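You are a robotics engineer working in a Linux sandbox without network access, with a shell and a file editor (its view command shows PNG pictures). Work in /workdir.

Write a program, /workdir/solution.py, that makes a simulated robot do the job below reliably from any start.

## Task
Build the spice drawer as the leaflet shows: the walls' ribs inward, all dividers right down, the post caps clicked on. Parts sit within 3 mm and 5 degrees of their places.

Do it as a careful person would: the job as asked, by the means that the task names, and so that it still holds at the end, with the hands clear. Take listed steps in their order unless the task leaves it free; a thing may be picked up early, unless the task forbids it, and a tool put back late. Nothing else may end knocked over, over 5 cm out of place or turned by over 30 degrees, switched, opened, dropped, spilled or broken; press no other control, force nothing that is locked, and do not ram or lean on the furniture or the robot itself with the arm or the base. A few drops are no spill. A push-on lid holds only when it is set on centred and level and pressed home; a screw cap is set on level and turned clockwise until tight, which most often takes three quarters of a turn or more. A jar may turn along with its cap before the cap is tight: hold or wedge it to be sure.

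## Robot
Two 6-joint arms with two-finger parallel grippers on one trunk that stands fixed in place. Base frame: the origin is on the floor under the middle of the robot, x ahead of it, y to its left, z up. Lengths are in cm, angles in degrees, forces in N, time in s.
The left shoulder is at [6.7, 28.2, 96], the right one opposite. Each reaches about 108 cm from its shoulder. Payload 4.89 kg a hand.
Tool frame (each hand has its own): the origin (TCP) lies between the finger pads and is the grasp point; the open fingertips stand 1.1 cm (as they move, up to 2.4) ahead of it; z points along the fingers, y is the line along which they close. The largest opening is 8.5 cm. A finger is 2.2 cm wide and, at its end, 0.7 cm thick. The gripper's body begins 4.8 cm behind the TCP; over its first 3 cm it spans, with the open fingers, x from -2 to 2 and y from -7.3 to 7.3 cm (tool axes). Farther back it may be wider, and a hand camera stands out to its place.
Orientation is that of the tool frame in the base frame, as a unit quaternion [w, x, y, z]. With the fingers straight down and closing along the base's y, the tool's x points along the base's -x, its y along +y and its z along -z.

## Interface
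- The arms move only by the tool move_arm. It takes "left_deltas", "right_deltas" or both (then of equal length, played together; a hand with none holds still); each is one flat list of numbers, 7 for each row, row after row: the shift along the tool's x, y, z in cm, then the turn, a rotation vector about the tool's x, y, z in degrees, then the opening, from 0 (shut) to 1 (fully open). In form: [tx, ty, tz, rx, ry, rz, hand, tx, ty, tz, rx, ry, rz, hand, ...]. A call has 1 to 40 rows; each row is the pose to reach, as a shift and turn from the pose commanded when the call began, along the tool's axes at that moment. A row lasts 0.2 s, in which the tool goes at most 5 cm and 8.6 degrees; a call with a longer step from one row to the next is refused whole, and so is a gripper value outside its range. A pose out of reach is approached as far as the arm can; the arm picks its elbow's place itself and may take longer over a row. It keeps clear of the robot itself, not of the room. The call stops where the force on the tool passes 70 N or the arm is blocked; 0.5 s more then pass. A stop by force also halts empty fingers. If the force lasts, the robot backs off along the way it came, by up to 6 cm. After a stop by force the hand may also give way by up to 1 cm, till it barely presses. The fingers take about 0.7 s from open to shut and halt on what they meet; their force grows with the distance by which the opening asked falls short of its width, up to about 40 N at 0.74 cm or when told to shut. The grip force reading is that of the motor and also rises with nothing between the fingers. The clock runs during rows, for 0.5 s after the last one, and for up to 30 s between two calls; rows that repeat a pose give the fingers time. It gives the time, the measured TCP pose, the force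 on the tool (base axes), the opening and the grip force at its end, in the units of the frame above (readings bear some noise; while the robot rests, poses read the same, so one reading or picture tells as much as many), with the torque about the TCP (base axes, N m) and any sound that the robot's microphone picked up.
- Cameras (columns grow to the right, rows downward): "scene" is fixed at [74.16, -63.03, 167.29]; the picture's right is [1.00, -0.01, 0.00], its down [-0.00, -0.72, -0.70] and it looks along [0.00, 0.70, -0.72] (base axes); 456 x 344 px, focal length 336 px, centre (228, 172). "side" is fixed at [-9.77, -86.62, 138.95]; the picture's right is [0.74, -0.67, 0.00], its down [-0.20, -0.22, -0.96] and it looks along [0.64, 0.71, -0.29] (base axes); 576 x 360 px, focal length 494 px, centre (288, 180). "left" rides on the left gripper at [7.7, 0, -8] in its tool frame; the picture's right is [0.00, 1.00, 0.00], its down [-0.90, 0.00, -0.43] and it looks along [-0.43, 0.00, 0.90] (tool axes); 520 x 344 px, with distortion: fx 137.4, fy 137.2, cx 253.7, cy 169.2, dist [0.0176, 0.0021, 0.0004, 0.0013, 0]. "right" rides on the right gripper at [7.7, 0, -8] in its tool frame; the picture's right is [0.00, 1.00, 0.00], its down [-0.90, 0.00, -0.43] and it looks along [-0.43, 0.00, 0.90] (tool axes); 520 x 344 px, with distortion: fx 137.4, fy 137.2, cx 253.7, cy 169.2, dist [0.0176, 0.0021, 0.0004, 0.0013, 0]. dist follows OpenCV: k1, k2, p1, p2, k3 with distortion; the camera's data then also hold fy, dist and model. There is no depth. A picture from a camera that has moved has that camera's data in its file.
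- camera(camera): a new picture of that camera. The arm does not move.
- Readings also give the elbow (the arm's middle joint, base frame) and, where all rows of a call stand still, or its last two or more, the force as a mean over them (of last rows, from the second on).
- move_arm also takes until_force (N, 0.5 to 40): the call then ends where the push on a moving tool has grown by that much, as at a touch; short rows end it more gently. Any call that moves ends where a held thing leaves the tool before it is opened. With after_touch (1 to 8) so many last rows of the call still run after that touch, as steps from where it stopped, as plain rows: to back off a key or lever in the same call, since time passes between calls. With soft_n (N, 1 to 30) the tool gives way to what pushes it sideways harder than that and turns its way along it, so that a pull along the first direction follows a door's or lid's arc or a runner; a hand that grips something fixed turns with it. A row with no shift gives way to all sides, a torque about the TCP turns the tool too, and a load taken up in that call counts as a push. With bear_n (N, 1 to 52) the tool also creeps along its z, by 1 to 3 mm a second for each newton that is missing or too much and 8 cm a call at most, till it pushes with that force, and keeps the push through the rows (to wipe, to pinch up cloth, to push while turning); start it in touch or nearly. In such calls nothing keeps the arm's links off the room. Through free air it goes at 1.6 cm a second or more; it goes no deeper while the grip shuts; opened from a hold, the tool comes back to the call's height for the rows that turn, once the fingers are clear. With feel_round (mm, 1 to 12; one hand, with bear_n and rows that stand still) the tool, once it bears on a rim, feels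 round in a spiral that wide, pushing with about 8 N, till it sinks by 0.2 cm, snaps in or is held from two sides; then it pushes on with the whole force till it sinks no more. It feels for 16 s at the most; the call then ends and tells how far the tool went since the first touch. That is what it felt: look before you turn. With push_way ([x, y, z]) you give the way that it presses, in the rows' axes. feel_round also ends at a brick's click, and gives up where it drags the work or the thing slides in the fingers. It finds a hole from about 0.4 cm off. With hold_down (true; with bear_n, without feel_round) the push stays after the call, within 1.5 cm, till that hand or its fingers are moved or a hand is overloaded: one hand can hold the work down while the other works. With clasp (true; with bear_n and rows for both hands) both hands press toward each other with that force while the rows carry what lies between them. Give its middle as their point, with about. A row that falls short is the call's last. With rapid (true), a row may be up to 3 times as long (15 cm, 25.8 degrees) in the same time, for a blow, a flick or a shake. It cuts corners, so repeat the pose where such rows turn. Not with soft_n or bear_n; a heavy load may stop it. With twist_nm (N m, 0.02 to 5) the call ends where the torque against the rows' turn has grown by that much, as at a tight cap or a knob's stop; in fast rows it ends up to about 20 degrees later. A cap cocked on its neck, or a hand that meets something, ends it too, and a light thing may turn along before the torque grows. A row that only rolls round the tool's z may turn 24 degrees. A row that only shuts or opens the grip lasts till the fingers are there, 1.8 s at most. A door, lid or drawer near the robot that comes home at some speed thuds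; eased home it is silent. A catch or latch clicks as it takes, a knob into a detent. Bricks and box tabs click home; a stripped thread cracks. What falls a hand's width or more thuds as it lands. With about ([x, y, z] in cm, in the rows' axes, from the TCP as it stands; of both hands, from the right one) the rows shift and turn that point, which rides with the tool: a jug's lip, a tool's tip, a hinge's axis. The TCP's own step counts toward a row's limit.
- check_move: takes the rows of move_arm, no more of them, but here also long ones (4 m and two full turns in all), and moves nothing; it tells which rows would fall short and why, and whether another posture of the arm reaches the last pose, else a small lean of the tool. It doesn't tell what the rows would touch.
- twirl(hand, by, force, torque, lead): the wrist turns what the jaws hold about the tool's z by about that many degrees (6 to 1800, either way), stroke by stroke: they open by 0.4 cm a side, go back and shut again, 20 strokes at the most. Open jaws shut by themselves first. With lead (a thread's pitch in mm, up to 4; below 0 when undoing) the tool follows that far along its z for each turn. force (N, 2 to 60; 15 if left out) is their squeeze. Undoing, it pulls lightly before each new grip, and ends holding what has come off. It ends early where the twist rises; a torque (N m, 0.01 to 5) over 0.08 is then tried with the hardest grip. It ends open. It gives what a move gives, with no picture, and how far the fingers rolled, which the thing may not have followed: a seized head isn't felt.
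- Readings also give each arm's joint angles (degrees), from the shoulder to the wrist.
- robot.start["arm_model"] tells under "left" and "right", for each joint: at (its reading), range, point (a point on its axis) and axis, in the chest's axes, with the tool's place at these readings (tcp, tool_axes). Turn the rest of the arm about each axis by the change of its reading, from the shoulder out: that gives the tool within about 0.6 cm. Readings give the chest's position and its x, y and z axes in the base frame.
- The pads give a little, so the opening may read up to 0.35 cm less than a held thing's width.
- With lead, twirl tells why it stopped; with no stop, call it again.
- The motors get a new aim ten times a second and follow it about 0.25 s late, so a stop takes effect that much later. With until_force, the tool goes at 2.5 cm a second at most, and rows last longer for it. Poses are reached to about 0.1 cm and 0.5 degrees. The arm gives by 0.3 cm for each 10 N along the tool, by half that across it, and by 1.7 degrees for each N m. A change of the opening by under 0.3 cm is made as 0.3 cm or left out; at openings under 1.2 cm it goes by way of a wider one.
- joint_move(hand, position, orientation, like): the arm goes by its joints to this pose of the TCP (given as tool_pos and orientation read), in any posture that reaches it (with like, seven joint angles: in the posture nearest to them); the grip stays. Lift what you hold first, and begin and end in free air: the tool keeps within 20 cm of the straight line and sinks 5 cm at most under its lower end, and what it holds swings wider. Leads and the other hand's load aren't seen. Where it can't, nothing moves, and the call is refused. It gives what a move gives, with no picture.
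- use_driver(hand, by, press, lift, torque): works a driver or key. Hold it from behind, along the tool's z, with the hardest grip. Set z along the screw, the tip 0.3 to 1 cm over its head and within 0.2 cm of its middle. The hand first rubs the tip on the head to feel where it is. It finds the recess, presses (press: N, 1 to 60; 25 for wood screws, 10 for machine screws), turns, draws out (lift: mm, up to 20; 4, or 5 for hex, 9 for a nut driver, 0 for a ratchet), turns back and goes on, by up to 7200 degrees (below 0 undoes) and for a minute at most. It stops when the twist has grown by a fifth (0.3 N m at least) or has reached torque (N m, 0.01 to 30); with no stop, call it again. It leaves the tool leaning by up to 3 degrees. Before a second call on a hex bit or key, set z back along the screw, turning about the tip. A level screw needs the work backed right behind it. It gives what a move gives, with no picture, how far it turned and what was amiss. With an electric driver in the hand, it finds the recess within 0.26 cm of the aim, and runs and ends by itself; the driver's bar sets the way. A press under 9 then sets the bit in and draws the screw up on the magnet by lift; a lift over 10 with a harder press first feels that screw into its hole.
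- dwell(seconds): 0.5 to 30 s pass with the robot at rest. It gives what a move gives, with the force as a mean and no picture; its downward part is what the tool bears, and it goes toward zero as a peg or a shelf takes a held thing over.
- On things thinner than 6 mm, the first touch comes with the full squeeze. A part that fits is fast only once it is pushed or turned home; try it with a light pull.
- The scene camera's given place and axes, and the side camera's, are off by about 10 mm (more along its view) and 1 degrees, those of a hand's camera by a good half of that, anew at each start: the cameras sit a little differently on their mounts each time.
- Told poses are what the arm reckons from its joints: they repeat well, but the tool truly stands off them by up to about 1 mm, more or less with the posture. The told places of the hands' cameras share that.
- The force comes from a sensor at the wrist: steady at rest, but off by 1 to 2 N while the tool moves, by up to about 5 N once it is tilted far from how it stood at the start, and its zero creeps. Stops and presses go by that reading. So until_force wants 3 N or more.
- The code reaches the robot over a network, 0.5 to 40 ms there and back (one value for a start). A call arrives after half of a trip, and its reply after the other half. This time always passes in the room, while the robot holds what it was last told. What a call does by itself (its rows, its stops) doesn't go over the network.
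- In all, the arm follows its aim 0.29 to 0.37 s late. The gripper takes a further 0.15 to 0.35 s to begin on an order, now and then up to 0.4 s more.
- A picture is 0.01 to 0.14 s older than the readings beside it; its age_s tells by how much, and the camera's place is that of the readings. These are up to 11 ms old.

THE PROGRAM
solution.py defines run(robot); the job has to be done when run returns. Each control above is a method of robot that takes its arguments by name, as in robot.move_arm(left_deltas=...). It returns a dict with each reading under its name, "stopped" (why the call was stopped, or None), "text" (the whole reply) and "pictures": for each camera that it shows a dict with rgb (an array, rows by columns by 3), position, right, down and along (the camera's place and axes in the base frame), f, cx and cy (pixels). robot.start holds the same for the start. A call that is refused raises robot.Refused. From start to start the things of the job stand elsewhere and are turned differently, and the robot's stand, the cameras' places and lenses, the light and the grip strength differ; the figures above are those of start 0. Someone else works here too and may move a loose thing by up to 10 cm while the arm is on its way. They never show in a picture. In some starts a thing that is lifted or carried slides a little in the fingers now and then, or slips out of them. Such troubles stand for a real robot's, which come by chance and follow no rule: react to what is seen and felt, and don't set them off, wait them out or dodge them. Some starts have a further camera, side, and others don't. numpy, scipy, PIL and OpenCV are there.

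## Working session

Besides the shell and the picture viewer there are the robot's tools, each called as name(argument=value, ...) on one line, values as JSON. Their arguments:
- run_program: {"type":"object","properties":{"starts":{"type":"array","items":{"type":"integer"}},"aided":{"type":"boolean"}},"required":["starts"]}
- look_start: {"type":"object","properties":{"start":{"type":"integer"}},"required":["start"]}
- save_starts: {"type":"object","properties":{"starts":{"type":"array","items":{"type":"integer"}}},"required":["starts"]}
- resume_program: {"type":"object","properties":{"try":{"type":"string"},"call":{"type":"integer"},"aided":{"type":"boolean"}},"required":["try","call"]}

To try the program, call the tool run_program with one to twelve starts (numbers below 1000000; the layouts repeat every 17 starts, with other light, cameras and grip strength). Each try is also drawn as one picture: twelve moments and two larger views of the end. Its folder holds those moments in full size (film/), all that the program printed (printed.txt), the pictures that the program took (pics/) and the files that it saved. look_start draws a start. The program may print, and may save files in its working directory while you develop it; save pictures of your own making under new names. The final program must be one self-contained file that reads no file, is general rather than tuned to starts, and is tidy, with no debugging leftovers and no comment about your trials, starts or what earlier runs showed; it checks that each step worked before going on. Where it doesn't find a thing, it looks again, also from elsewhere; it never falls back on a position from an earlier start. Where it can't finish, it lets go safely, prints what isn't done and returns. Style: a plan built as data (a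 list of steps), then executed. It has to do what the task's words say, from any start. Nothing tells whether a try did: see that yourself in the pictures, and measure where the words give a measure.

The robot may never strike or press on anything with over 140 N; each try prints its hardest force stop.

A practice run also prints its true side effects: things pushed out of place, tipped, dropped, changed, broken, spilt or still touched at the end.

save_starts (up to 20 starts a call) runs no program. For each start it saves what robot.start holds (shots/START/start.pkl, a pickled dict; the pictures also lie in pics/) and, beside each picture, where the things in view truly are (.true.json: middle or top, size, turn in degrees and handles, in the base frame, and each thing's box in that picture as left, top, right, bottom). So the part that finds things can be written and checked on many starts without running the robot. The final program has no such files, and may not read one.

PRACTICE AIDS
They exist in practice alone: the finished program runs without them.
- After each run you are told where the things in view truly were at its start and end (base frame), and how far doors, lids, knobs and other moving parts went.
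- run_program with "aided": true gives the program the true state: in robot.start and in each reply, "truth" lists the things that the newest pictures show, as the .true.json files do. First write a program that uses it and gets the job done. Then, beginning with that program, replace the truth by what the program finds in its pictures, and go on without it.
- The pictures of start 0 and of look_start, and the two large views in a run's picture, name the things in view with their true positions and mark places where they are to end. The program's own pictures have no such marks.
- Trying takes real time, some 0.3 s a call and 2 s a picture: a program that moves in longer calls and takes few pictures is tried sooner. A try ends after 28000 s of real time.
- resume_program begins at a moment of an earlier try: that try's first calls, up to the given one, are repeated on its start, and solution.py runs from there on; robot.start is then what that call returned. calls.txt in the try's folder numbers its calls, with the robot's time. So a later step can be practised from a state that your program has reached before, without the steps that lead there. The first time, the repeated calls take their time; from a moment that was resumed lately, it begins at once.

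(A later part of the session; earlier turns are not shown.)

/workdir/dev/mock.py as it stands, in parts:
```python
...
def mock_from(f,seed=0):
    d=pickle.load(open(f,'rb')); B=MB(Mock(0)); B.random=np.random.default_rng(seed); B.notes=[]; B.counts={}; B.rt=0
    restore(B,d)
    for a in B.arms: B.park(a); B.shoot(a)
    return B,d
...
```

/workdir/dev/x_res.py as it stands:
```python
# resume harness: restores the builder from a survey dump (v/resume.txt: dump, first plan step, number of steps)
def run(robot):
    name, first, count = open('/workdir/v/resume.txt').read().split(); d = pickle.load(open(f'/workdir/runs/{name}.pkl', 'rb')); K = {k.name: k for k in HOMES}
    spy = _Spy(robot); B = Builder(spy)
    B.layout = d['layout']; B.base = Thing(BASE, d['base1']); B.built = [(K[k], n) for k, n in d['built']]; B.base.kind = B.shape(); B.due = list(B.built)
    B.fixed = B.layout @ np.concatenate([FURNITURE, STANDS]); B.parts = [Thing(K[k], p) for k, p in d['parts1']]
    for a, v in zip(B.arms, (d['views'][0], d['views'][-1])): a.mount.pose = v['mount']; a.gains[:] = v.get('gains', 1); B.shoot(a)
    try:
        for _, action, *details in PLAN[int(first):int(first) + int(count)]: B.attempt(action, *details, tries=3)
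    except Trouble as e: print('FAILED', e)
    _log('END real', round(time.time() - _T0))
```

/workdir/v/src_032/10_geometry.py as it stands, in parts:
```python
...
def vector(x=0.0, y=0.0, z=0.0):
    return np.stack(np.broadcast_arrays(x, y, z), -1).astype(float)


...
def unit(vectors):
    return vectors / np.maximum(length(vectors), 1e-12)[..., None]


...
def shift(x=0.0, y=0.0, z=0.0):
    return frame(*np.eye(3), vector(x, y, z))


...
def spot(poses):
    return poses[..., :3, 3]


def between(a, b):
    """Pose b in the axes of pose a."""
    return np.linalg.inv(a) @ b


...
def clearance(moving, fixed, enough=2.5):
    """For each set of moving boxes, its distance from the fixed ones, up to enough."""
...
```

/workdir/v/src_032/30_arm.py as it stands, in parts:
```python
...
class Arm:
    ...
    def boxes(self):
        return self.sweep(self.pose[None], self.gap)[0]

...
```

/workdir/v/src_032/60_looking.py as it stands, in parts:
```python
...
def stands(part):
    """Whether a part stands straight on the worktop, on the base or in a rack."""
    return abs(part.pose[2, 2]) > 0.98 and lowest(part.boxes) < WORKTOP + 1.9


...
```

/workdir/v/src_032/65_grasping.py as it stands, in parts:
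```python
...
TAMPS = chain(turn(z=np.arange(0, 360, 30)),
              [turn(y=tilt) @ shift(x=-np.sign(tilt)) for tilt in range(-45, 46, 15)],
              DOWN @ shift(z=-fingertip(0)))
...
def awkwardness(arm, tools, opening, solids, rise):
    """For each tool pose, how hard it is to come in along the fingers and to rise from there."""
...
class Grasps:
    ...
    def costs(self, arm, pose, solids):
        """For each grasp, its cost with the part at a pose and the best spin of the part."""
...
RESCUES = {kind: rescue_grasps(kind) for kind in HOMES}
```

```bash
cd /workdir && cat src/20_kit* src/75_building* src/80_plan*
```

```text
# --------------------------------------------------------------------------------------- kit
# A part's z points up as it is built in, and the fingers close along its y. Its origin is the
# middle of the face that it rests on; the base's origin is the middle of its top.

def creases(solids, cuts):
    """Points on the edges of the solids less the cuts, each with the edge's direction."""
    found = []
    for one in [*solids, *cuts]:
        for k in range(3):
            along, u, v = np.roll(one[:3, :3].T, -k, 0)
            count = round(4 * length(along) ** 0.5)
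            line = spot(one) + np.outer((2 * np.arange(count) + 1) / count - 1, along)
            corners = [(i, j) for i in (-1, 1) for j in (-1, 1)]
            points = np.concatenate([line + i * u + j * v for i, j in corners])
            around = [points + 0.02 * (i * unit(u) + j * unit(v)) for i, j in corners]
            filled = sum(inside(p, solids) & ~inside(p, cuts) for p in around)
            found += [[*p, *unit(along)] for p in points[filled % 2 == 1]]
    return np.array(found)


def rim(radius, height, count):
    hoop = turn(z=np.arange(count) * 360 / count) @ shift(x=radius, z=height)
    return np.hstack([spot(hoop), hoop[:, :3, 1]])


def placed(edges, pose):
    return carry(pose, edges[:, :3]), edges[:, 3:] @ pose[:3, :3].T


class Kind:
    """The shape of a part. Spins leave it as it is; flips leave it nearly so. Contrast tells how
    well its edges show in pictures."""

    def __init__(self, name, solids, cuts=(), spins=2, edges=None, wooden=False, contrast=1):
        self.name, self.wooden, self.contrast = name, wooden, contrast
        self.solids = np.array(solids)
        self.length, self.width, self.height = 2 * np.diag(self.solids[0])[:3]
        self.top = (self.solids[:, 2, 3] + self.solids[:, 2, 2]).max()
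        self.edges = creases(self.solids, cuts) if edges is None else edges
        self.plate = self.width < 1
        self.outline = creases(self.solids[:1], ()) if self.plate else self.edges
        self.spins = turn(z=np.arange(spins) * 360 / spins)
        self.flips = chain(turn(z=[0, 180] if spins == 1 else 0),
                           [np.eye(4), shift(z=self.height) @ turn(y=180)])

    def joined(self, other, pose):
        """This shape with another one set on it."""
        edges = np.vstack([self.edges, np.hstack(placed(other.edges, pose))])
        return Kind(self.name, [*self.solids, *(pose @ other.solids)], edges=edges)


def wall(name, span, slots):
    ribs = [box((x + s * 0.35, x + s * 0.75), (0.4, 1.1), (0, 5)) for x in slots for s in (-1, 1)]
    return Kind(name, [box(span / 2, 0.4, (0, 7)), *ribs], spins=1)


def divider(name, span, slots, heights):
    cuts = [box((x - 0.35, x + 0.35), 0.3, heights) for x in slots]
    return Kind(name, [box(span / 2, 0.3, (0, 5))], cuts, wooden=True)


CORNERS = [(12, 15), (12, -15), (-12, 15), (-12, -15)]
ROWS = (0, 5.8, -5.8)
COLUMNS = (2.92, -2.92, 8.76, -8.76)
QUARTERS = turn(z=np.arange(4) * 90)

BASE = Kind("base", [box(13.8, 16.8, (-1.6, 0))],
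            [shift(x, y) @ box(0.675, 0.675, (-1.6, 0)) for x, y in CORNERS])
BASE.edges = BASE.edges[BASE.edges[:, 2] > -0.01]
POST = Kind("post",
            [box(1.4, 1.4, (0, 7)), box(0.625, 0.625, (-1.2, 0)), box(0.37, 0.37, (7, 7.9))],
            QUARTERS @ box((0.6, 1.4), 0.45, (0, 7)), spins=4, contrast=0.8)
CAP = Kind("cap", turn(z=np.arange(4) * 45) @ box(1.25, 0.52, (0, 1.2)), spins=24,
           edges=np.vstack([rim(1.36, 0.06, 24), rim(1.33, 1.15, 24)]))
CAP.length, CAP.width, CAP.top = 2.8, 2.8, 1.3
LONG_WALL = wall("long wall", 28.6, COLUMNS)
SHORT_WALL = wall("short wall", 22.6, ROWS)
LONG_DIVIDER = divider("long divider", 29.0, COLUMNS, (2.5, 5))
CROSS_DIVIDER = divider("cross divider", 23.0, ROWS, (0, 2.5))
WALLS = (LONG_WALL, SHORT_WALL)
DIVIDERS = (LONG_DIVIDER, CROSS_DIVIDER)

# The places of the parts on the base; a wall's ribs are on its +y side.
HOMES = {
    POST: [shift(x, y) for x, y in CORNERS],
    LONG_WALL: [shift(x=-12) @ turn(z=-90), shift(x=12) @ turn(z=90)],
    SHORT_WALL: [shift(y=15) @ turn(z=180), shift(y=-15)],
    CAP: [shift(x, y, 7) for x, y in CORNERS],
    LONG_DIVIDER: [shift(x=x) @ turn(z=90) for x in ROWS],
    CROSS_DIVIDER: [shift(y=y) for y in COLUMNS],
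}

# The work place, measured from the base as it is laid out.
WORKTOP = 91.0
FURNITURE = np.array([
    box((-20.3, 43), (-200, 46.5), (-90, -1.6)),         # counter
    box((43, 60), 200, (-90, 150)),                      # wall
    box((10, 43), (-200, 50), (49.5, 130)),              # wall cabinet
    box((5.5, 10), (-200, 50), (52.5, 130)),             # its handles
    box((-20, 43), (-200, -50), (-1.6, 4)),              # the neighbouring kit
    box((21, 43), (-200, -45), (-1.6, 25)),              # its leaflet
    shift(22.6, 0, -1.6) @ turn(y=31.3) @ box((-0.1, 6), 22, (0, 31.5)),    # the leaflet
])
STANDS = np.array([
    box((-15.2, -11.5), (22.5, 33), (-1.6, 0)),          # post holders
    box((-15.2, -11.5), (-33, -22.5), (-1.6, 0)),
    box((0.3, 2.1), (19.6, 38), (-1.6, 0.6)),            # the rails of the racks
    box((11.9, 13.7), (19.6, 38), (-1.6, 0.6)),
    box((-2.6, -0.8), (-41.6, -19.6), (-1.6, 0.6)),
    box((14.8, 16.6), (-41.6, -19.6), (-1.6, 0.6)),
])


class Thing:
    """Something whose pose is found from pictures: a part, or a camera on its mount."""

    def __init__(self, kind, pose):
        self.kind, self.pose = kind, pose

    @property
    def boxes(self):
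        return self.pose @ self.kind.solids

    @property
    def middle(self):
        return spot(self.pose @ shift(z=self.kind.height / 2))
# ---------------------------------------------------------------------------------- building

# How far a home may truly lie from where it is seen: along the part, across it, and askew,
# which is across at its +x end and the opposite way at its -x end.
OFFSETS = np.vstack([(0, 0, 0), np.random.default_rng(0).normal(0, (0.14, 0.08, 0.05), (500, 3))])

# The heights at which the ends of a plate have just passed the tops of the posts, walls and
# ribs, and those at which a caught end would show at the latest.
ENTERED = (6.5, 4.5)
STAGES = (6.5, 5.5, 4.5, 3.5)

# How a part may stand proud of its home.
RAISED = np.concatenate([shift(z=[0.8, 1.6, 2.5]), shift(z=0.8) @ turn(y=[-4, 4])])


def chances(end):
    """For each offset tried and each true one, the chance that an end of a part goes in;
    end 0 stands for both."""
    if end == 0:
        return chances(1) * chances(-1)
    along, across, askew = np.moveaxis(OFFSETS[:, None] - OFFSETS, -1, 0)
    return expit((0.12 - end * along) / 0.03) * expit((0.09 - abs(across + end * askew)) / 0.02)


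class Builder(Handler):
    """Puts the drawer together."""

    def __init__(self, robot):
        super().__init__(robot)
        self.due = []

    def assign(self, kind, numbers):
        """The loose part and the home that are easiest to pair, with a view to the others.
        Parts that lie on the base or on top of something go first."""
        parts = [part for part in self.parts if part.kind is kind]
        if not parts:
            raise Lost(f"a {kind.name} is missing")
        taking = np.array([self.costs(part, part.pose) for part in parts]) + GRASPS[kind].flaws
        setting = np.array([self.costs(parts[0], self.base.pose @ HOMES[kind][number])
                            for number in numbers])
        costs = np.minimum((taking[:, None] + setting).min((2, 3)),
                           np.minimum(taking.min((1, 2)), 20)[:, None] + 2 * AWKWARD)
        costs[[self.in_the_way(part) for part in parts]] -= 100
        i, j = min(zip(*linear_sum_assignment(costs)), key=costs.__getitem__)
        return parts[i], numbers[j]

    def in_the_way(self, part):
        below = shift(z=-np.arange(0.6, 10))[:, None] @ part.boxes
        others = [other.boxes for other in (self.base, *self.parts) if other is not part]
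        return clearance(below, np.concatenate(others)).min() < -0.3

    def lower(self, arm, tool, height):
        """Lowers the held part from a height over a tool pose. Returns None once it is down,
        else the height at which it was blocked and the end that caught, if that is felt."""
        arm.glide(arm.line(shift(z=height) @ tool, 0.1))
        free = arm.pitch
        for stage in [stage for stage in STAGES if stage < height and arm.held.kind.plate]:
            left = arm.feel(shift(z=stage) @ tool, 8)
            if arm.reply["stopped"]:
                return stage + left, 0
            if abs(arm.pitch - free) > 0.35:
                return stage + 0.5 if stage in ENTERED else np.inf, np.sign(free - arm.pitch)
        left = arm.feel(shift(z=-0.3) @ tool, 8) - 0.3
        return (left, 0) if left > 0.35 else None

    def insert(self, arm, home):
        """Lowers the held part into its home; where it is blocked, tries the likeliest offsets."""
        kind = arm.held.kind
        for _ in range(3):
            place, rise = self.hover(arm, home)
            height, offset, belief = rise - 0.5, 0, np.ones(len(OFFSETS))
            for _ in range(8):
                along, across, askew = OFFSETS[offset]
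                jog = shift(along, across) @ turn(z=np.degrees(2 * askew / max(kind.length, 6)))
                tool = self.tool_at(arm, place @ jog)
                block = self.lower(arm, tool, height)
                if block is None:
                    return place
                height, end = block[0] + 0.5, block[1]
                if height > rise:
                    break
                arm.feel(shift(z=height) @ tool, 15)
                belief *= 1 - chances(end)[offset]
                offset = np.argmax(chances(0) @ belief)
            arm.feel(shift(z=rise) @ tool, 15)
        raise Trouble(f"a {kind.name} does not go in")

    def tamp(self, part, home):
        """Presses on the top of a part with shut fingers, and checks that it is right down."""
        kind = part.kind
        for x in (-0.25 * kind.length, 0.25 * kind.length) if kind.plate else (0,):
            crown = shift(x, 0, kind.top)
            tools, solids = shift(z=0.6) @ part.pose @ crown @ TAMPS, self.solids()
            costs = np.array([awkwardness(arm, tools, 0, solids, 3) + 6 * (1 + tools[:, 2, 2])
                              for arm in self.arms])
            if np.isinf(costs.min()):
                raise Trouble(f"no hand can press on a {kind.name}")
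            arm, best = np.unravel_index(costs.argmin(), costs.shape)
            arm, level = self.arms[arm], (self.base.pose @ home @ crown @ TAMPS[best])[2, 3]
            arm.grip(0)
            self.travel(arm, shift(z=3) @ tools[best])
            arm.feel(shift(z=level - tools[best][2, 3] - 0.5) @ tools[best], 4)
            height = arm.press(55 if kind is CAP else 20)[2, 3] - level
            arm.glide(arm.line(shift(z=3) @ tools[best], 0.3))
            if not -0.5 < height < 0.25:
                raise Trouble(f"a {kind.name} does not go right down")

    def astray(self, part, place):
        """How far a part's edges are from their place at the most, sideways and upward."""
        points = part.kind.edges[:, :3]
        offsets = carry(part.pose, points) - carry(self.base.pose @ place, points)
        return length(offsets[:, :2]).max(), offsets[:, 2].max()

    def confirm(self, arm, part, place):
        """Looks whether a part that was let go is in its place, and presses it down if need be."""
        other = self.other(arm)
        views = self.look(other, [part, self.base], 1, [self.shoot(arm), self.shoot(other)])
        mark = self.measure(part, HOME_DOUBT, views, RAISED)
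        aside, above = self.astray(part, place)
        if mark < SEEN / 2 or aside > 0.8:
            raise Lost(f"a {part.kind.name} is not in its place")
        if above > 0.25 or part.kind is CAP:
            self.tamp(part, place)

    def install(self, kind, numbers):
        """Builds in a part of this kind at each of these homes."""
        self.due += [(kind, number) for number in numbers if (kind, number) not in self.due]
        self.catch_up()

    def vacant(self):
        return [home for home in self.due if home not in self.built]

    def catch_up(self):
        """Fills the homes that are due and empty, the earliest first."""
        while todo := self.vacant():
            kind = todo[0][0]
            part, number = self.assign(kind, [n for other, n in todo if other is kind])
            self.clear_home(part, HOMES[kind][number])
            arm = self.fetch(part, HOMES[kind][number])
            clicks = arm.clicks
            place = self.insert(arm, HOMES[kind][number])
            arm.press(35 if kind is CAP else 8)
            self.let_go(arm)
            part.pose, self.sought = self.base.pose @ place, None
            if kind is not CAP or arm.clicks == clicks:
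                self.confirm(arm, part, place)
            self.parts.remove(part)
            self.built.append((kind, number))
            self.base.kind = self.shape()

    def clear_home(self, part, home):
        """Moves other loose parts out of the home that this one is to go to."""
        way = shift(z=np.arange(0.5, 9, 2))[:, None] @ self.base.pose @ home @ part.kind.solids
        for other in list(self.parts):
            if other is not part and clearance(way, other.boxes).min() < 0.3:
                self.move_aside(other)

    def stage_caps(self):
        """Puts the caps that lie behind or before the base onto it."""
        for cap in [part for part in self.parts if part.kind is CAP]:
            x, y, _ = spot(between(self.base.pose, cap.pose))
            if abs(x) > 14 and abs(y) < 21:
                spots = shift(x=-5, y=np.sign(y) * np.array([5, -5, 0]))
                boxes = (shift(z=3) @ self.base.pose @ spots)[:, None] @ swollen(CAP.solids, 1)
                rest = spots[np.argmax(clearance(boxes, self.solids([self.base]), 3))]
                self.leave(self.fetch(cap, rest), rest)

    def slide(self, distance):
        """Moves the frame by its near wall till it is that much nearer than it was laid out."""
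        goal = self.layout @ shift(x=-min(distance, max(self.layout[0, 3] - 71.5, 0)))
        grasps, wall = GRASPS[LONG_WALL], HOMES[LONG_WALL][0]
        costs = np.array([sum(grasps.costs(arm, pose @ wall, self.solids([self.base]))[0]
                              for pose in (self.base.pose, goal)) for arm in self.arms])
        costs += 5 * grasps.flaws
        arm, grasp = np.unravel_index(costs.argmin(), costs.shape)
        arm, handle = self.arms[arm], wall @ grasps.tools[grasp]
        arm.grip(grasps.opening)
        self.travel(arm, self.base.pose @ handle @ shift(z=-APPROACH))
        self.find_frame([self.shoot(arm)])
        self.make_way(arm, (goal @ handle)[None])
        self.clasp(arm, self.base.pose @ handle, LONG_WALL.width)
        for _ in range(4):
            if self.shove(arm, goal) < 0.1:
                break
        self.let_go(arm)
        self.find_frame([self.shoot(arm)])
        if length(spot(self.base.pose) - spot(goal)) > 0.5:
            raise Trouble("the frame did not follow the hand")

    def shove(self, arm, goal):
        """Moves the gripped frame toward a pose, with what lies on it. Returns how far its
        edges are then seen to be from there."""
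        before, grip = self.base.pose, between(arm.pose, self.base.pose)
        arm.feel(toward(before, goal) @ between(before, arm.aim), 25, 0.1)
        self.base.pose = toward(before, arm.pose @ grip)
        for part in self.parts:
            if inside(spot(shift(z=-1) @ part.pose)[None], before @ BASE.solids)[0]:
                part.pose = self.base.pose @ between(before, part.pose)
        self.find_frame([self.shoot(arm)])
        return self.astray(Thing(BASE, goal), np.eye(4))[0]

    def review(self, views):
        """Checks the built parts in the views of a survey. One that is out of place counts as
        loose again. Returns the homes in which no part is seen."""
        unseen = []
        for kind, number in list(self.built):
            home = HOMES[kind][number]
            part = Thing(kind, self.base.pose @ home)
            self.base.kind = self.shape(without=(kind, number))
            mark = reconsider(part, HOME_DOUBT, nearest(views, part), self.solids(), 2, RAISED)
            aside, above = self.astray(part, home)
            if mark < 0.6 * SEEN:
                unseen.append((kind, number))
            elif aside > 0.5 or above > 0.35:
                self.parts.append(part)
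            else:
                continue
            self.built.remove((kind, number))
        self.base.kind = self.shape()
        return unseen

    def search_homes(self, views):
        """Takes on the missing parts that have dropped into their homes."""
        for kind, number in self.vacant():
            part = Thing(kind, self.base.pose @ HOMES[kind][number])
            known = any(length(other.middle - part.middle) < 2 for other in self.parts)
            if kind in self.missing() and not known:
                near, others = nearest(views, part), self.solids()
                if reconsider(part, HOME_DOUBT, near, others, 2, RAISED) > 1.3 * SEEN:
                    settle(part, HOME_DOUBT, near, others, 2, kind.flips[::2])
                    self.parts.append(part)

    def look_round(self, stray):
        """Surveys the work place and brings what is known of every part up to date. A part that
        sits loosely in its home is pressed down."""
        views = self.survey(stray)
        self.find_frame(nearest(views, self.base))
        unseen = self.review(views)
        self.search_homes(views)
        self.take_stock(views)
        for kind, number in self.vacant():
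            places = HOMES[kind][number] @ kind.spins
            sitting = [(part, place) for part in self.parts if part.kind is kind for place in places
                       if np.less(self.astray(part, place), (0.5, 1.2)).all()]
            if sitting:
                self.tamp(*sitting[0])
                self.parts.remove(sitting[0][0])
            if sitting or ((kind, number) in unseen and kind in self.missing()):
                self.built.append((kind, number))
                self.base.kind = self.shape()

    def check(self):
        """Looks the whole drawer over and mends what is amiss."""
        for stray in (0, 1, 1):
            self.free_hands()
            self.look_round(stray)
            if not self.vacant():
                return
            self.catch_up()
        raise Trouble("the parts do not stay in their places")

    def recover(self, stray):
        """Frees the hands and looks round afresh."""
        if self.sought in self.parts and not any(arm.held for arm in self.arms):
            self.parts.remove(self.sought)
        self.free_hands()
        if self.parts or self.built:
            self.look_round(stray)

    def attempt(self, action, *details, tries=10):
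        """Carries out a step of the plan; after trouble, recovers and goes on with it."""
        for number in range(tries):
            try:
                if number:
                    self.recover(stray=number > 1)
                return action(self, *details)
            except SETBACKS:
                if number == tries - 1:
                    raise
# -------------------------------------------------------------------------------------- plan

PLAN = [
    ("find the base and the parts", Builder.get_bearings),
    ("fetch the caps from behind the base", Builder.stage_caps),
    ("set in the four posts", Builder.install, POST, [0, 1, 2, 3]),
    ("slide in the near long wall", Builder.install, LONG_WALL, [0]),
    ("draw the frame within reach", Builder.slide, 10),
    ("slide in the far long wall", Builder.install, LONG_WALL, [1]),
    ("slide in the short walls", Builder.install, SHORT_WALL, [0, 1]),
    ("push the frame part of the way back", Builder.slide, 3.5),
    ("click on the four caps", Builder.install, CAP, [0, 1, 2, 3]),
    ("slide in the long dividers", Builder.install, LONG_DIVIDER, [0, 1, 2]),
    ("slide in the cross dividers", Builder.install, CROSS_DIVIDER, [0, 1, 2, 3]),
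    ("look the drawer over", Builder.check),
    ("push the drawer back to where the base lay", Builder.slide, 0),
]


def run(robot):
    builder = Builder(robot)
    for number, (_, action, *details) in enumerate(PLAN):
        try:
            builder.attempt(action, *details)
        except SETBACKS as trouble:
            print(f"Stopped, as {trouble}. Not done:", "; ".join(step[0] for step in PLAN[number:]))
            break
    try:
        builder.free_hands()
    except SETBACKS as trouble:
        print(f"The hands are not clear, as {trouble}.")
```

```bash
cd /workdir && cat /tmp/t_g.py; cat /tmp/res.sh; cat src/50_cell*; cat src/30_arm*
```

```text
exec(open('/workdir/dev/mock.py').read()); np.set_printoptions(precision=2,suppress=True,linewidth=200)
for f in sys.argv[1:]:
  B,d=mock_from(f'/workdir/runs/{f}.pkl'); print(f,spot(B.layout),spot(B.base.pose))
  for p in B.parts:
    if stands(p) and abs(spot(between(B.layout,p.pose))[1])>20.5: continue
    print(p.kind.name,spot(between(B.layout,shift(*p.middle))),'up',p.pose[:3,2],'x',p.pose[:3,0],'room',clearance(p.boxes[None],B.solids([p])),[round(float(B.costs(p,p.pose,g).min()),1) for g in RESCUES[p.kind]])
    print(' ways',[w.round(1)[:2].tolist() for w in B.escapes(p)][:8])
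#!/bin/bash
cd /workdir; echo "$@" > v/resume.txt; python - "$@" <<'Q'
import sys,pickle,base64,zlib
d=pickle.load(open(f'/workdir/runs/{sys.argv[1]}.pkl','rb')); d['views']=[dict(mount=d['views'][k]['mount'],gains=d['views'][k].get('gains',1)) for k in (0,-1)]; d['truth']=None
s=open('/workdir/dev/x_res.py').read()
s=s.replace("name, first, count = open('/workdir/v/resume.txt').read().split(); d = pickle.load(open(f'/workdir/runs/{name}.pkl', 'rb'))",f"first, count = {sys.argv[2]}, {sys.argv[3]}; d = pickle.loads({pickle.dumps(d)!r})")
open('/tmp/x_res.py','w').write(s)
Q
./build.sh dev/x_log.py /tmp/x_res.py
# ------------------------------------------------------------------------------------ moving

class Cell:
    """The robot and what it knows to stand around it."""

    def __init__(self, robot):
        self.robot = robot
        self.arms = [Arm(robot, "left"), Arm(robot, "right")]
        self.parts, self.base, self.layout = [], None, None
        self.fixed = np.array([box((50, 150), 200, (0, WORKTOP + 10)),
                               box((75, 150), 200, (WORKTOP + 50, 250))])
        self.random = np.random.default_rng(0)

    def other(self, arm):
        return self.arms[self.arms[0] is arm]

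    def solids(self, without=()):
        things = [thing for thing in (self.base, *self.parts) if thing and thing not in without]
        return np.concatenate([self.fixed, *(thing.boxes for thing in things)])

    def sweep(self, arm, poses):
        """The boxes of the arm, its hand and its load at each of the tool poses."""
        if not arm.held:
            return arm.sweep(poses, arm.opening)
        load = poses[:, None] @ arm.hold @ arm.held.kind.solids
        return np.concatenate([arm.sweep(poses, arm.gap), load], 1)

    def room(self, arm, poses, alone=False):
        """The arm's distance from everything else at each pose; -1 where it cannot get."""
        others = [self.solids([arm.held])]
        if not alone:
            others.append(swollen(self.other(arm).boxes(), 1.5))
        free = clearance(self.sweep(arm, poses), np.concatenate(others))
        return np.where(arm.posture(poses)[1], free, -1)

    def park(self, arm):
        berth = shift(48, 50 * arm.side, WORKTOP + 26) @ turn(y=-15) @ DOWN
        if length(spot(arm.aim) - spot(berth)) > 1:
            self.follow_route(arm, berth)

    def make_way(self, arm, poses):
        """Parks the other arm if it is idle and stands where this one is going."""
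        other = self.other(arm)
        if not other.held and clearance(self.sweep(arm, poses), other.boxes(), 5).min() < 4:
            self.park(other)

    def waypoints(self, arm, ends, count):
        """Free poses above, behind and between the two ends of a way."""
        backs, ups = grid((0, -4, -10), (3, 6, 9, 13))
        near = [*chain(shift(backs, 0, ups), ends), *chain(ends, shift(z=[-4, -9]))]
        first, last = arm.posture(ends)[0]
        shares = self.random.uniform(-0.4, 1.4, (count, 1)).clip(0, 1)
        angles = first + shares * (last - first)
        angles[:, 3:5] *= self.random.uniform(0, 1.2, (count, 1)).clip(0, 1)
        back, up = (-4, 14) if arm.held and count < 100 else (-20, 24)
        offsets = self.random.uniform((back, -12, -3), (4, 12, up), (count, 3))
        poses = np.concatenate([near, shift(*offsets.T) @ arm.skeleton(angles)[0]])
        if arm.held:
            x, y, _ = spot(between(self.layout, poses @ arm.hold)).T
            inland = (x > min(x[0] - 1, -15)) & (abs(y) < max(abs(y[0]) + 1, 42))
            poses = poses[inland]
        return poses[self.room(arm, poses) > 0.5]

    def route(self, arm, goal, count):
        """The rows of a free way to the goal through a roadmap, or None."""
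        ends = np.array([arm.aim, goal])
        nodes = np.concatenate([ends, self.waypoints(arm, ends, count)]) if count else ends
        angles, slack = arm.posture(nodes)[0], self.room(arm, ends) - 0.15
        cost = 2 + np.maximum(length(spot(nodes)[:, None] - spot(nodes)) / 4.5,
                              length(angles[:, None, 3:] - angles[:, 3:]) * 7.3)

        def leg(i, j, shares):
            return arm.skeleton(angles[i] + shares[:, None] * (angles[j] - angles[i]))[0]

        def passable(i, j):
            poses = leg(i, j, np.linspace(0, 1, int(4 * cost[i, j])))
            away = length(spot(poses)[:, None] - spot(ends))
            return (self.room(arm, poses) > np.minimum((slack + 0.1 * away).min(1), 1.5)).all()

        checked = set()
        for _ in range(4 * count + 1):
            before = shortest_path(cost, indices=1, return_predecessors=True)[1]
            if before[0] < 0:
                return None
            legs = [(0, before[0])]
            while legs[-1][1] != 1:
                legs.append((legs[-1][1], before[legs[-1][1]]))
            for i, j in legs:
                if (i, j) not in checked and not passable(i, j):
                    cost[i, j] = cost[j, i] = np.inf
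                    break
                checked.add((i, j))
            else:
                pace, fine = 0.75 if arm.held else 1, np.linspace(0, 1, 40)
                return np.concatenate([leg(i, j, eased(leg(i, j, fine), pace)) for i, j in legs])
        return None

    def follow_route(self, arm, goal, counts=(0, 30, 100, 250, 400)):
        for count in counts if self.room(arm, goal[None])[0] > 0 else ():
            rows = self.route(arm, goal, count)
            if rows is not None:
                return arm.glide(rows)
        raise NoWay(f"the {arm.name} arm has no free way")

    def travel(self, arm, goal, **options):
        """Takes the tool through free air to the goal, with the other arm out of the way."""
        first, last = arm.posture(np.array([arm.aim, goal]))[0]
        poses = arm.skeleton(np.linspace(first, last, 8))[0]
        self.make_way(arm, chain(shift(z=[0, 6]), poses))
        try:
            self.follow_route(arm, goal, **options)
        except NoWay:
            if self.other(arm).held:
                raise
            self.park(self.other(arm))
            self.follow_route(arm, goal, **options)

    def back_out(self, arm, distance=5):
        """Draws the hand straight back or up, whichever leaves it more room."""
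        steps = np.linspace(0.2, 1, 5) * distance
        ways = [arm.aim @ shift(z=-steps), shift(z=steps) @ arm.aim,
                shift(-0.5 * steps, 0, steps) @ arm.aim, shift(x=-steps) @ arm.aim]
        rooms = np.array([self.room(arm, way) for way in ways])
        way = ways[np.argmax(rooms.mean(1) + 3 * rooms.min(1) - np.arange(4) * 0.3)]
        arm.feel(way[-1], 25)
# --------------------------------------------------------------------------------------- arms
# A posture is (azimuth, shoulder, elbow, pitch, lean, roll) in radians.

UPPER_ARM, FOREARM, WRIST_SIDE, WRIST_OUT, HAND = 42.5, 39.2, 13.3, 10.0, 24.2
WIDEST = 8.5
STIFFNESS = 20
UP = vector(z=1)
DOWN = turn(y=180)
CAMERA = shift(7.7, 0, -8) @ turn(y=-25.43) @ turn(z=90)


def fingertip(gap):
    """How far the fingertips stand ahead of the TCP."""
    return np.sqrt(5.75 ** 2 - (gap / 2 - 0.55) ** 2) - 3.3


def hand_boxes(gap):
    """The hand in tool axes; the first four boxes are the fingers."""
    tip, half = fingertip(gap), gap / 2
    halves = np.array([box(1.1, (half, half + 0.85), (tip - 1, tip)),
                       box(1.1, (half, half + 1.3), (tip - 3.8, tip - 1)),
                       box(1.6, (half, half + 3), (tip - 5.8, tip - 3.7)),
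                       box(2, (0, 4.4 + 0.68 * half), (-6.5, min(tip - 5.8, -3.8)))])
    return np.array([*(side @ one for one in halves for side in turn(z=[0, 180])),
                     box(2, 6.4 + 0.21 * half, (-10, -6.3)),
                     box(4, 4, (-31, -7.8)),
                     box((3, 10.5), 2.4, (-12.8, -7.2)),
                     box((-5.7, -3), 2.6, (-12.8, -7.8))])


def effort(poses):
    """The rows at full speed from the first pose to each later one."""
    steps = to_twist(between(poses[:-1], poses[1:]))
    rows = np.maximum(length(steps[:, :3]) / 4.5, length(steps[:, 3:]) / 7.8)
    return np.r_[0, np.cumsum(rows + 1e-9)]


def eased(poses, pace):
    """Shares of the way along the poses, one a row, that start and end gently."""
    rows = effort(poses) / pace
    count = np.arange(1, np.ceil(rows[-1] + 2) + 1)
    speed = np.minimum(np.minimum(count, count[::-1]) / 3, 1)
    return np.interp(np.cumsum(speed) / speed.sum() * rows[-1], rows,
                     np.linspace(0, 1, len(poses)))


class Arm:
    def __init__(self, robot, name):
        self.robot, self.name = robot, name
        self.side = 1 if name == "left" else -1
        self.shoulder = vector(6, 42 * self.side, 96)
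        self.reply, self.bias = robot.start, np.eye(4)
        self.aim = self.pose
        self.opening = min(self.gap, WIDEST)
        self.mount, self.gains = Thing(None, np.eye(4)), np.ones(3)
        self.held = self.hold = self.view = None
        self.clicks = 0

    @property
    def pose(self):
        w, x, y, z = self.reply[f"{self.name}_orientation"]
        axes = Rotation.from_quat([x, y, z, w]).as_matrix()
        return self.bias @ frame(*axes.T, np.array(self.reply[f"{self.name}_tool_pos"], float))

    @property
    def gap(self):
        return float(self.reply[f"{self.name}_finger_gap"])

    @property
    def pitch(self):
        """By how much a load on one end of the held part turns it off its aim."""
        return to_twist(between(self.aim @ self.hold, self.pose @ self.hold))[4]

    def posture(self, poses):
        """The postures for tool poses, and whether each is within reach and range."""
        x, y, z = (poses[..., :3, k] for k in range(3))
        wrist = spot(poses) - HAND * z - self.shoulder
        radius = np.maximum(length(wrist[..., :2]), WRIST_SIDE)
        azimuth = (np.arctan2(wrist[..., 1], wrist[..., 0])
                   + self.side * np.arcsin(WRIST_SIDE / radius))
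        ahead = vector(np.cos(azimuth), np.sin(azimuth))
        pitch = np.arctan2(dot(z, ahead), -z[..., 2])
        out = ahead * np.cos(pitch)[..., None] + UP * np.sin(pitch)[..., None]
        u, v = dot(wrist - WRIST_OUT * out, ahead), (wrist - WRIST_OUT * out)[..., 2]
        bend = (u * u + v * v - UPPER_ARM ** 2 - FOREARM ** 2) / (2 * UPPER_ARM * FOREARM)
        elbow = np.arccos(np.clip(bend, -1, 1))
        lift = np.arctan2(u, v) - np.arctan2(FOREARM * np.sin(elbow),
                                             UPPER_ARM + FOREARM * np.cos(elbow))
        lean = np.arcsin(np.clip(dot(z, np.cross(UP, ahead)), -1, 1))
        roll = np.arctan2(-dot(y, out), -dot(x, out))
        angles = np.stack([azimuth, lift, elbow, pitch, lean, roll], -1)
        low, high = np.radians([(-80, -60, 14, -75, -68, -171), (80, 100, 150, 100, 68, 171)])
        return angles, ((angles > low) & (angles < high)).all(-1) & (wrist[..., 0] > 22)

    def strain(self, poses):
        """How far the wrist is bent for tool poses; infinite where the arm cannot get."""
        angles, reached = self.posture(poses)
        return np.where(reached, dot(angles[..., 3:] ** 2, (1, 1.5, 0.2)), np.inf)

    def skeleton(self, angles):
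        """For postures, the tool's poses and the boxes of the arm's links."""
        azimuth, lift, elbow, pitch, lean, roll = np.degrees(np.moveaxis(angles, -1, 0))
        inward = -self.side
        upper = shift(*self.shoulder) @ turn(z=azimuth) @ turn(y=lift)
        fore = upper @ shift(z=UPPER_ARM) @ turn(y=elbow)
        wrist = fore @ shift(0, inward * WRIST_SIDE, FOREARM) @ turn(y=-lift - elbow - pitch)
        tool = wrist @ shift(x=WRIST_OUT) @ turn(x=lean) @ DOWN @ turn(z=-roll) @ shift(z=HAND)
        links = [upper @ box(6.5, (inward * 6, inward * 21), (-6, UPPER_ARM + 6.5)),
                 fore @ box(5.5, 7, (-6, FOREARM + 4.5)),
                 wrist @ box(4.8, (-inward * WRIST_SIDE, 0), 4.8),
                 wrist @ box((-6, WRIST_OUT), 4.8, 4.8)]
        return tool, np.stack(links, -3)

    def sweep(self, poses, gap):
        """The boxes of the arm and hand at each of the tool poses."""
        links = self.skeleton(self.posture(poses)[0])[1]
        return np.concatenate([links, poses[:, None] @ hand_boxes(gap)], 1)

    def boxes(self):
        return self.sweep(self.pose[None], self.gap)[0]

    def play(self, poses, **options):
        """Runs through the tool poses, one a row. Returns False if the call was stopped."""
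        for first in range(0, len(poses), 40):
            batch = poses[first:first + 40]
            rows = np.c_[to_twist(between(self.aim, batch)), [self.opening / WIDEST] * len(batch)]
            try:
                self.reply = self.robot.move_arm(
                    **{f"{self.name}_deltas": rows.ravel().tolist()}, **options)
            except self.robot.Refused as refusal:
                raise Trouble(f"a move was refused: {refusal}") from refusal
            self.aim = self.pose if self.reply["stopped"] else batch[-1]
            self.clicks += len(re.findall(r"heard:.*(snap|click)", self.reply["text"]))
            if self.held:
                self.held.pose = self.pose @ self.hold
                if self.gap < 0.3 or "left the tool" in str(self.reply["stopped"]):
                    name, self.held = self.held.kind.name, None
                    raise Lost(f"a {name} slipped out of the {self.name} hand")
            if self.reply["stopped"]:
                return False
        return True

    def glide(self, poses):
        """Plays a way through free air, and checks that the tool came to its end."""
        done = self.play(np.array([*poses, poses[-1]]))
        miss = to_twist(between(self.aim, self.pose))
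        close = length(miss[:3]) < 0.3 and length(miss[3:]) < 1
        self.aim = self.aim @ from_twist(0.4 * miss) if close else self.pose
        if not done or length(miss[:3]) > 1 or length(miss[3:]) > 2.5:
            raise Trouble(f"the {self.name} arm was held up")

    def line(self, goal, pace):
        """The rows of a straight way to the goal."""
        shares = eased(np.array([self.aim, goal]), pace)
        return self.aim @ from_twist(shares[:, None] * to_twist(between(self.aim, goal)))

    def feel(self, goal, force, pace=0.1):
        """Goes straight toward the goal till the push grows by force. Returns the way left."""
        start, way = self.aim, to_twist(between(self.aim, goal))
        if not self.play(self.line(goal, pace), until_force=force):
            gone = spot(between(start, self.pose))
            self.aim = start @ from_twist(way * dot(gone, way[:3]) / dot(way[:3], way[:3]))
        return length(spot(goal) - spot(self.pose))

    def grip(self, opening):
        if opening != self.opening:
            self.opening = min(opening, WIDEST)
            self.play(np.array([self.aim] * 3))

    def wipe(self, way, force):
        """From a touch, goes a level way while it bears down with this force."""
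        rows = self.line(shift(*way) @ self.aim, 0.08)
        self.play(np.array([self.aim] * 3 + [*rows]), bear_n=force,
                  push_way=(-UP @ self.aim[:3, :3]).tolist())
        self.aim = self.pose

    def press(self, force):
        """From a touch, bears down with about this force and eases off again. Returns the
        tool's pose under the load."""
        rows = shift(z=np.linspace(0, -force / STIFFNESS, 2 + round(force / 6))) @ self.aim
        self.play(np.array([*rows[1:], rows[-1]]))
        loaded = self.pose
        self.play(self.line(shift(z=loaded[2, 3] - rows[0][2, 3]) @ rows[0], 0.15))
        return loaded
```

```bash
cd /workdir && export OMP_NUM_THREADS=1 OPENBLAS_NUM_THREADS=1 && cat dev/mock.py && cat src/10_geometry.py && cat > /tmp/t_h.py <<'E'
exec(open('/workdir/dev/mock.py').read()); np.set_printoptions(precision=2,suppress=True,linewidth=200)
for f in sys.argv[1:]:
  B,d=mock_from(f'/workdir/runs/{f}.pkl'); print(f,spot(B.layout),spot(between(B.layout,B.base.pose)))
  for p in B.parts:
    if stands(p) and abs(spot(between(B.layout,p.pose))[1])>20.5:
        print('rack',spot(between(B.layout,p.pose))); continue
    L=between(B.layout,p.pose); print(L)
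    solids=B.solids([p])
    for dist in (3,5,8,12,16):
        way=B.layout[:3,:3]@vector(x=-dist)
        poses = shift(*np.linspace(0, way, 9).T) @ shift(z=0.3) @ p.pose
        print(dist,clearance(poses[:, None] @ p.kind.solids, solids),[round(float(B.costs(p,shift(*way)@p.pose,g).min()),1) for g in RESCUES[p.kind]])
    body=p.boxes[0]; upmost = np.argmax(abs(unit(body[:3, :3].T)[:, 2]))
    crown = spot(body) + body[:3, upmost] * np.sign(body[2, upmost])
    tools = shift(*crown) @ shift(z=0.3) @ TAMPS
    c=np.array([awkwardness(a,tools,0,solids,3) for a in B.arms]); print('tamps',np.isfinite(c).sum(1),[ (round(float(np.degrees(np.arccos(-t[2,2]))))) for t in tools[np.isfinite(c.min(0))]])
E
python /tmp/t_h.py 041_start176/s1174 041_start180/s0979
```

```text
exec(open('/workdir/dev/load.py').read()); exec(open('/workdir/dev/surv.py').read())
import traceback
_src=open('/workdir/dev/t_mock.py').read()
exec(_src[_src.index('class Mock'):_src.index('for arg in')])
def sviews(d):
    V=[]
    for s in d['views']:
        v=View.__new__(View); v.__dict__.update(s); v.mount=Thing(None,s['mount']); v.image=s['image'].astype(np.float32); v.filled=s['filled']; V.append(v)
    if 'white' in globals() and 'gains' not in d['views'][0]:
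        for v in V: v.gains=np.ones(3)
        for key in {v.mount.pose.tobytes() for v in V}:
            own=[v for v in V if v.mount.pose.tobytes()==key]
            try: g=220/white(Thing(BASE,d['base1']),own)
            except Exception: g=np.ones(3)
            for v in own: v.gains=g
    return V
def restore(B,d,after=True):
    B.layout=d['layout']; B.base=Thing(BASE,d['base1' if after else 'base']); B.built=[(KINDS[k],n) for k,n in d['built']]; B.base.kind=B.shape()
    B.fixed=B.layout@np.concatenate([FURNITURE,STANDS]); B.parts=[Thing(KINDS[k],p) for k,p in d['parts1' if after else 'parts']]
    return B
def mock_from(f,seed=0):
    d=pickle.load(open(f,'rb')); B=MB(Mock(0)); B.random=np.random.default_rng(seed); B.notes=[]; B.counts={}; B.rt=0
    restore(B,d)
    for a in B.arms: B.park(a); B.shoot(a)
    return B,d
NAMES={'post':'corner post','cap':'post cap'}
def centre(kind,pose): return spot(pose@{POST:shift(z=3.35),LONG_WALL:shift(0,.35,3.5),SHORT_WALL:shift(0,.35,3.5)}.get(kind,shift(z=kind.height/2)))
def loose_truth(d,kinds):
    """true things that are neither built nor known before the survey"""
    out=[]
    for t in d['truth'] or []:
        for k in kinds:
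            if t['name']==NAMES.get(k.name,k.name):
                c=np.array(t['centre'])
                known=[centre(k,d['base1']@HOMES[k][n]) for kk,n in d['built'] if kk==k.name]+[centre(k,p) for kk,p in d['parts'] if kk==k.name]
                if not known or length(np.array(known)-c).min()>1: out.append((k,c,t))
    return out
# ---------------------------------------------------------------------------------- geometry
# Poses are 4 x 4 matrices, single or stacked. A box is the matrix that maps the cube from
# -1 to 1 onto it.

NOTHING = np.zeros((0, 4, 4))


def grid(*values):
    """All combinations of the values, as one array for each argument."""
    return np.array(np.meshgrid(*values), float).reshape(len(values), -1)


def vector(x=0.0, y=0.0, z=0.0):
    return np.stack(np.broadcast_arrays(x, y, z), -1).astype(float)


def length(vectors):
    return np.linalg.norm(vectors, axis=-1)


def unit(vectors):
    return vectors / np.maximum(length(vectors), 1e-12)[..., None]


def dot(a, b):
    return (a * b).sum(-1)


def frame(x_axis, y_axis, z_axis, origin):
    top = np.stack(np.broadcast_arrays(x_axis, y_axis, z_axis, origin), -1)
    return np.concatenate([top, np.broadcast_to([0.0, 0, 0, 1], (*top.shape[:-2], 1, 4))], -2)


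def from_twist(twist):
    """The pose for a shift and a rotation vector."""
    twist = np.asarray(twist, float)
    axes = Rotation.from_rotvec(twist[..., 3:].reshape(-1, 3), degrees=True).as_matrix()
    axes = axes.reshape(*twist.shape[:-1], 3, 3)
    return frame(axes[..., 0], axes[..., 1], axes[..., 2], twist[..., :3])


def to_twist(poses):
    turns = Rotation.from_matrix(poses[..., :3, :3].reshape(-1, 3, 3)).as_rotvec(degrees=True)
    return np.concatenate([spot(poses), turns.reshape(spot(poses).shape)], -1)


def shift(x=0.0, y=0.0, z=0.0):
    return frame(*np.eye(3), vector(x, y, z))


def turn(x=0.0, y=0.0, z=0.0):
    turns = vector(x, y, z)
    return from_twist(np.concatenate([0 * turns, turns], -1))


def spot(poses):
    return poses[..., :3, 3]


def between(a, b):
    """Pose b in the axes of pose a."""
    return np.linalg.inv(a) @ b


def toward(a, b):
    """Pose a, moved in its own plane as near to pose b as can be."""
    return a @ from_twist(to_twist(between(a, b)) * (1, 1, 0, 0, 0, 1))


def carry(pose, points):
    return points @ pose[:3, :3].T + spot(pose)


def chain(*stacks):
    """All products that take one pose from each stack."""
    out = np.eye(4)[None]
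    for stack in stacks:
        out = (out[:, None] @ np.reshape(stack, (-1, 4, 4))).reshape(-1, 4, 4)
    return out


def box(x, y, z):
    """A box from three spans, each a pair of limits or a half width."""
    low, high = np.array([(-s, s) if np.isscalar(s) else s for s in (x, y, z)], float).T
    return frame(*np.diag(abs(high - low) / 2), (low + high) / 2)


def swollen(boxes, by):
    out = np.array(boxes)
    out[..., :3, :3] *= 1 + by / np.linalg.norm(out[..., :3, :3], axis=-2, keepdims=True)
    return out


def lowest(boxes):
    """The height of the lowest corner of each set of boxes."""
    return (boxes[..., 2, 3] - abs(boxes[..., 2, :3]).sum(-1)).min(-1)


def inside(points, boxes):
    out = np.zeros(len(points), bool)
    for one in boxes:
        out |= (abs(carry(np.linalg.inv(one), points)) < 1).all(1)
    return out


def near_edges(points, boxes, distance):
    """Which points lie within about that distance of an edge of a box."""
    to_cube = np.linalg.inv(boxes)
    halves = np.linalg.norm(boxes[:, :3, :3], axis=1)[..., None]
    outside = (abs(to_cube[:, :3, :3] @ points.T + spot(to_cube)[..., None]) - 1) * halves
    return ((outside < distance).all(1) & ((outside > -distance).sum(1) > 1)).any(0)


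def first_hits(eye, points, boxes):
    """At what share of the way from the eye to each point a box is met; 1 where none is."""
    to_cube = np.linalg.inv(boxes).astype(np.float32)
    start = (to_cube[:, :3, :3] @ eye + spot(to_cube)).astype(np.float32)[..., None]
    rate = 1 / (to_cube[:, :3, :3] @ (points - eye).T.astype(np.float32) + 1e-9)
    enter, leave = (-start * rate - abs(rate)).max(1), (-start * rate + abs(rate)).min(1)
    return np.where((enter < leave) & (enter > 0), enter, 1).min(0, initial=1)


def screened(eye, points, boxes):
    """Which points a box hides from the eye."""
    return first_hits(eye, points, swollen(boxes, -0.04)) < 1


def separation(a, b):
    """For pairs of boxes, the widest gap along any separating axis; negative in overlap."""
    u, v = a[:, :3, :3].swapaxes(1, 2), b[:, :3, :3].swapaxes(1, 2)
    sides = np.concatenate([u, v], 1)
    crossed = np.cross(u[:, :, None], v[:, None]).reshape(-1, 9, 3) + 1e-9
    axes = unit(np.concatenate([sides, crossed], 1))
    spans = abs(axes @ sides.swapaxes(1, 2)).sum(-1)
    return (abs(dot(axes, (spot(b) - spot(a))[:, None])) - spans).max(-1)


def clearance(moving, fixed, enough=2.5):
    """For each set of moving boxes, its distance from the fixed ones, up to enough."""
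    out = np.full(len(moving), float(enough))
    for first in range(0, len(moving), 300):
        some, near = moving[first:first + 300], True
        for k in range(3):
            extents = abs(some[..., k, :3]).sum(-1)[..., None] + abs(fixed[:, k, :3]).sum(-1)
            near = near & (abs(some[..., k, 3, None] - fixed[:, k, 3]) < extents + enough)
        sets, movers, others = np.nonzero(near)
        np.minimum.at(out, first + sets, separation(some[sets, movers], fixed[others]))
    return out
041_start176/s1174 [77.28 -7.   92.6 ] [-3.64 -0.08 -0.06]
[[  1.     0.05   0.02   2.17]
 [ -0.05   0.91   0.41 -18.48]
 [ -0.    -0.41   0.91  -1.53]
 [  0.     0.     0.     1.  ]]
3 [-0.05 -0.03 -0.01  0.01  0.03  0.05  0.06  0.08  0.1 ] [inf, inf, inf, inf]
5 [-0.05 -0.02  0.01  0.05  0.08  0.1   0.1   0.1  -0.  ] [inf, inf, inf, inf]
8 [-0.05  0.    0.05  0.1   0.1  -0.   -0.9  -0.9  -0.89] [inf, inf, inf, inf]
12 [-0.05  0.03  0.1   0.1  -0.9  -0.9  -0.84 -0.76 -0.68] [0.2, inf, 0.0, inf]
16 [-0.05  0.05  0.1  -0.9  -0.89 -0.79 -0.68 -0.58 -0.48] [0.0, inf, 0.0, 0.0]
tamps [0 0] []
041_start180/s0979 [77.39  7.94 92.61] [-3.74  0.09 -0.09]
rack [  7.01 -21.38  -0.98]
rack [  7.   -28.66  -1.02]
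[[  1.    -0.03  -0.01  -1.38]
 [ -0.03  -0.95  -0.3  -16.37]
 [ -0.     0.3   -0.95   3.15]
 [  0.     0.     0.     1.  ]]
3 [-0.01  0.01  0.02  0.03  0.03 -0.35 -0.56 -0.56 -0.56] [inf, inf, inf, inf]
5 [-0.01  0.02  0.04 -0.35 -0.56 -0.56 -0.56 -0.55 -0.53] [inf, inf, inf, inf]
8 [-0.01  0.03 -0.47 -0.56 -0.56 -0.53 -0.5  -0.47 -0.43] [inf, 2.8, 0.0, inf]
12 [-0.01  0.03 -0.56 -0.55 -0.5  -0.45 -0.4  -0.35 -0.3 ] [inf, 0.0, 0.0, 0.0]
16 [-0.01 -0.47 -0.56 -0.5  -0.43 -0.37 -0.3  -0.24 -0.17] [inf, 0.0, 0.0, 0.0]
tamps [0 0] []
```

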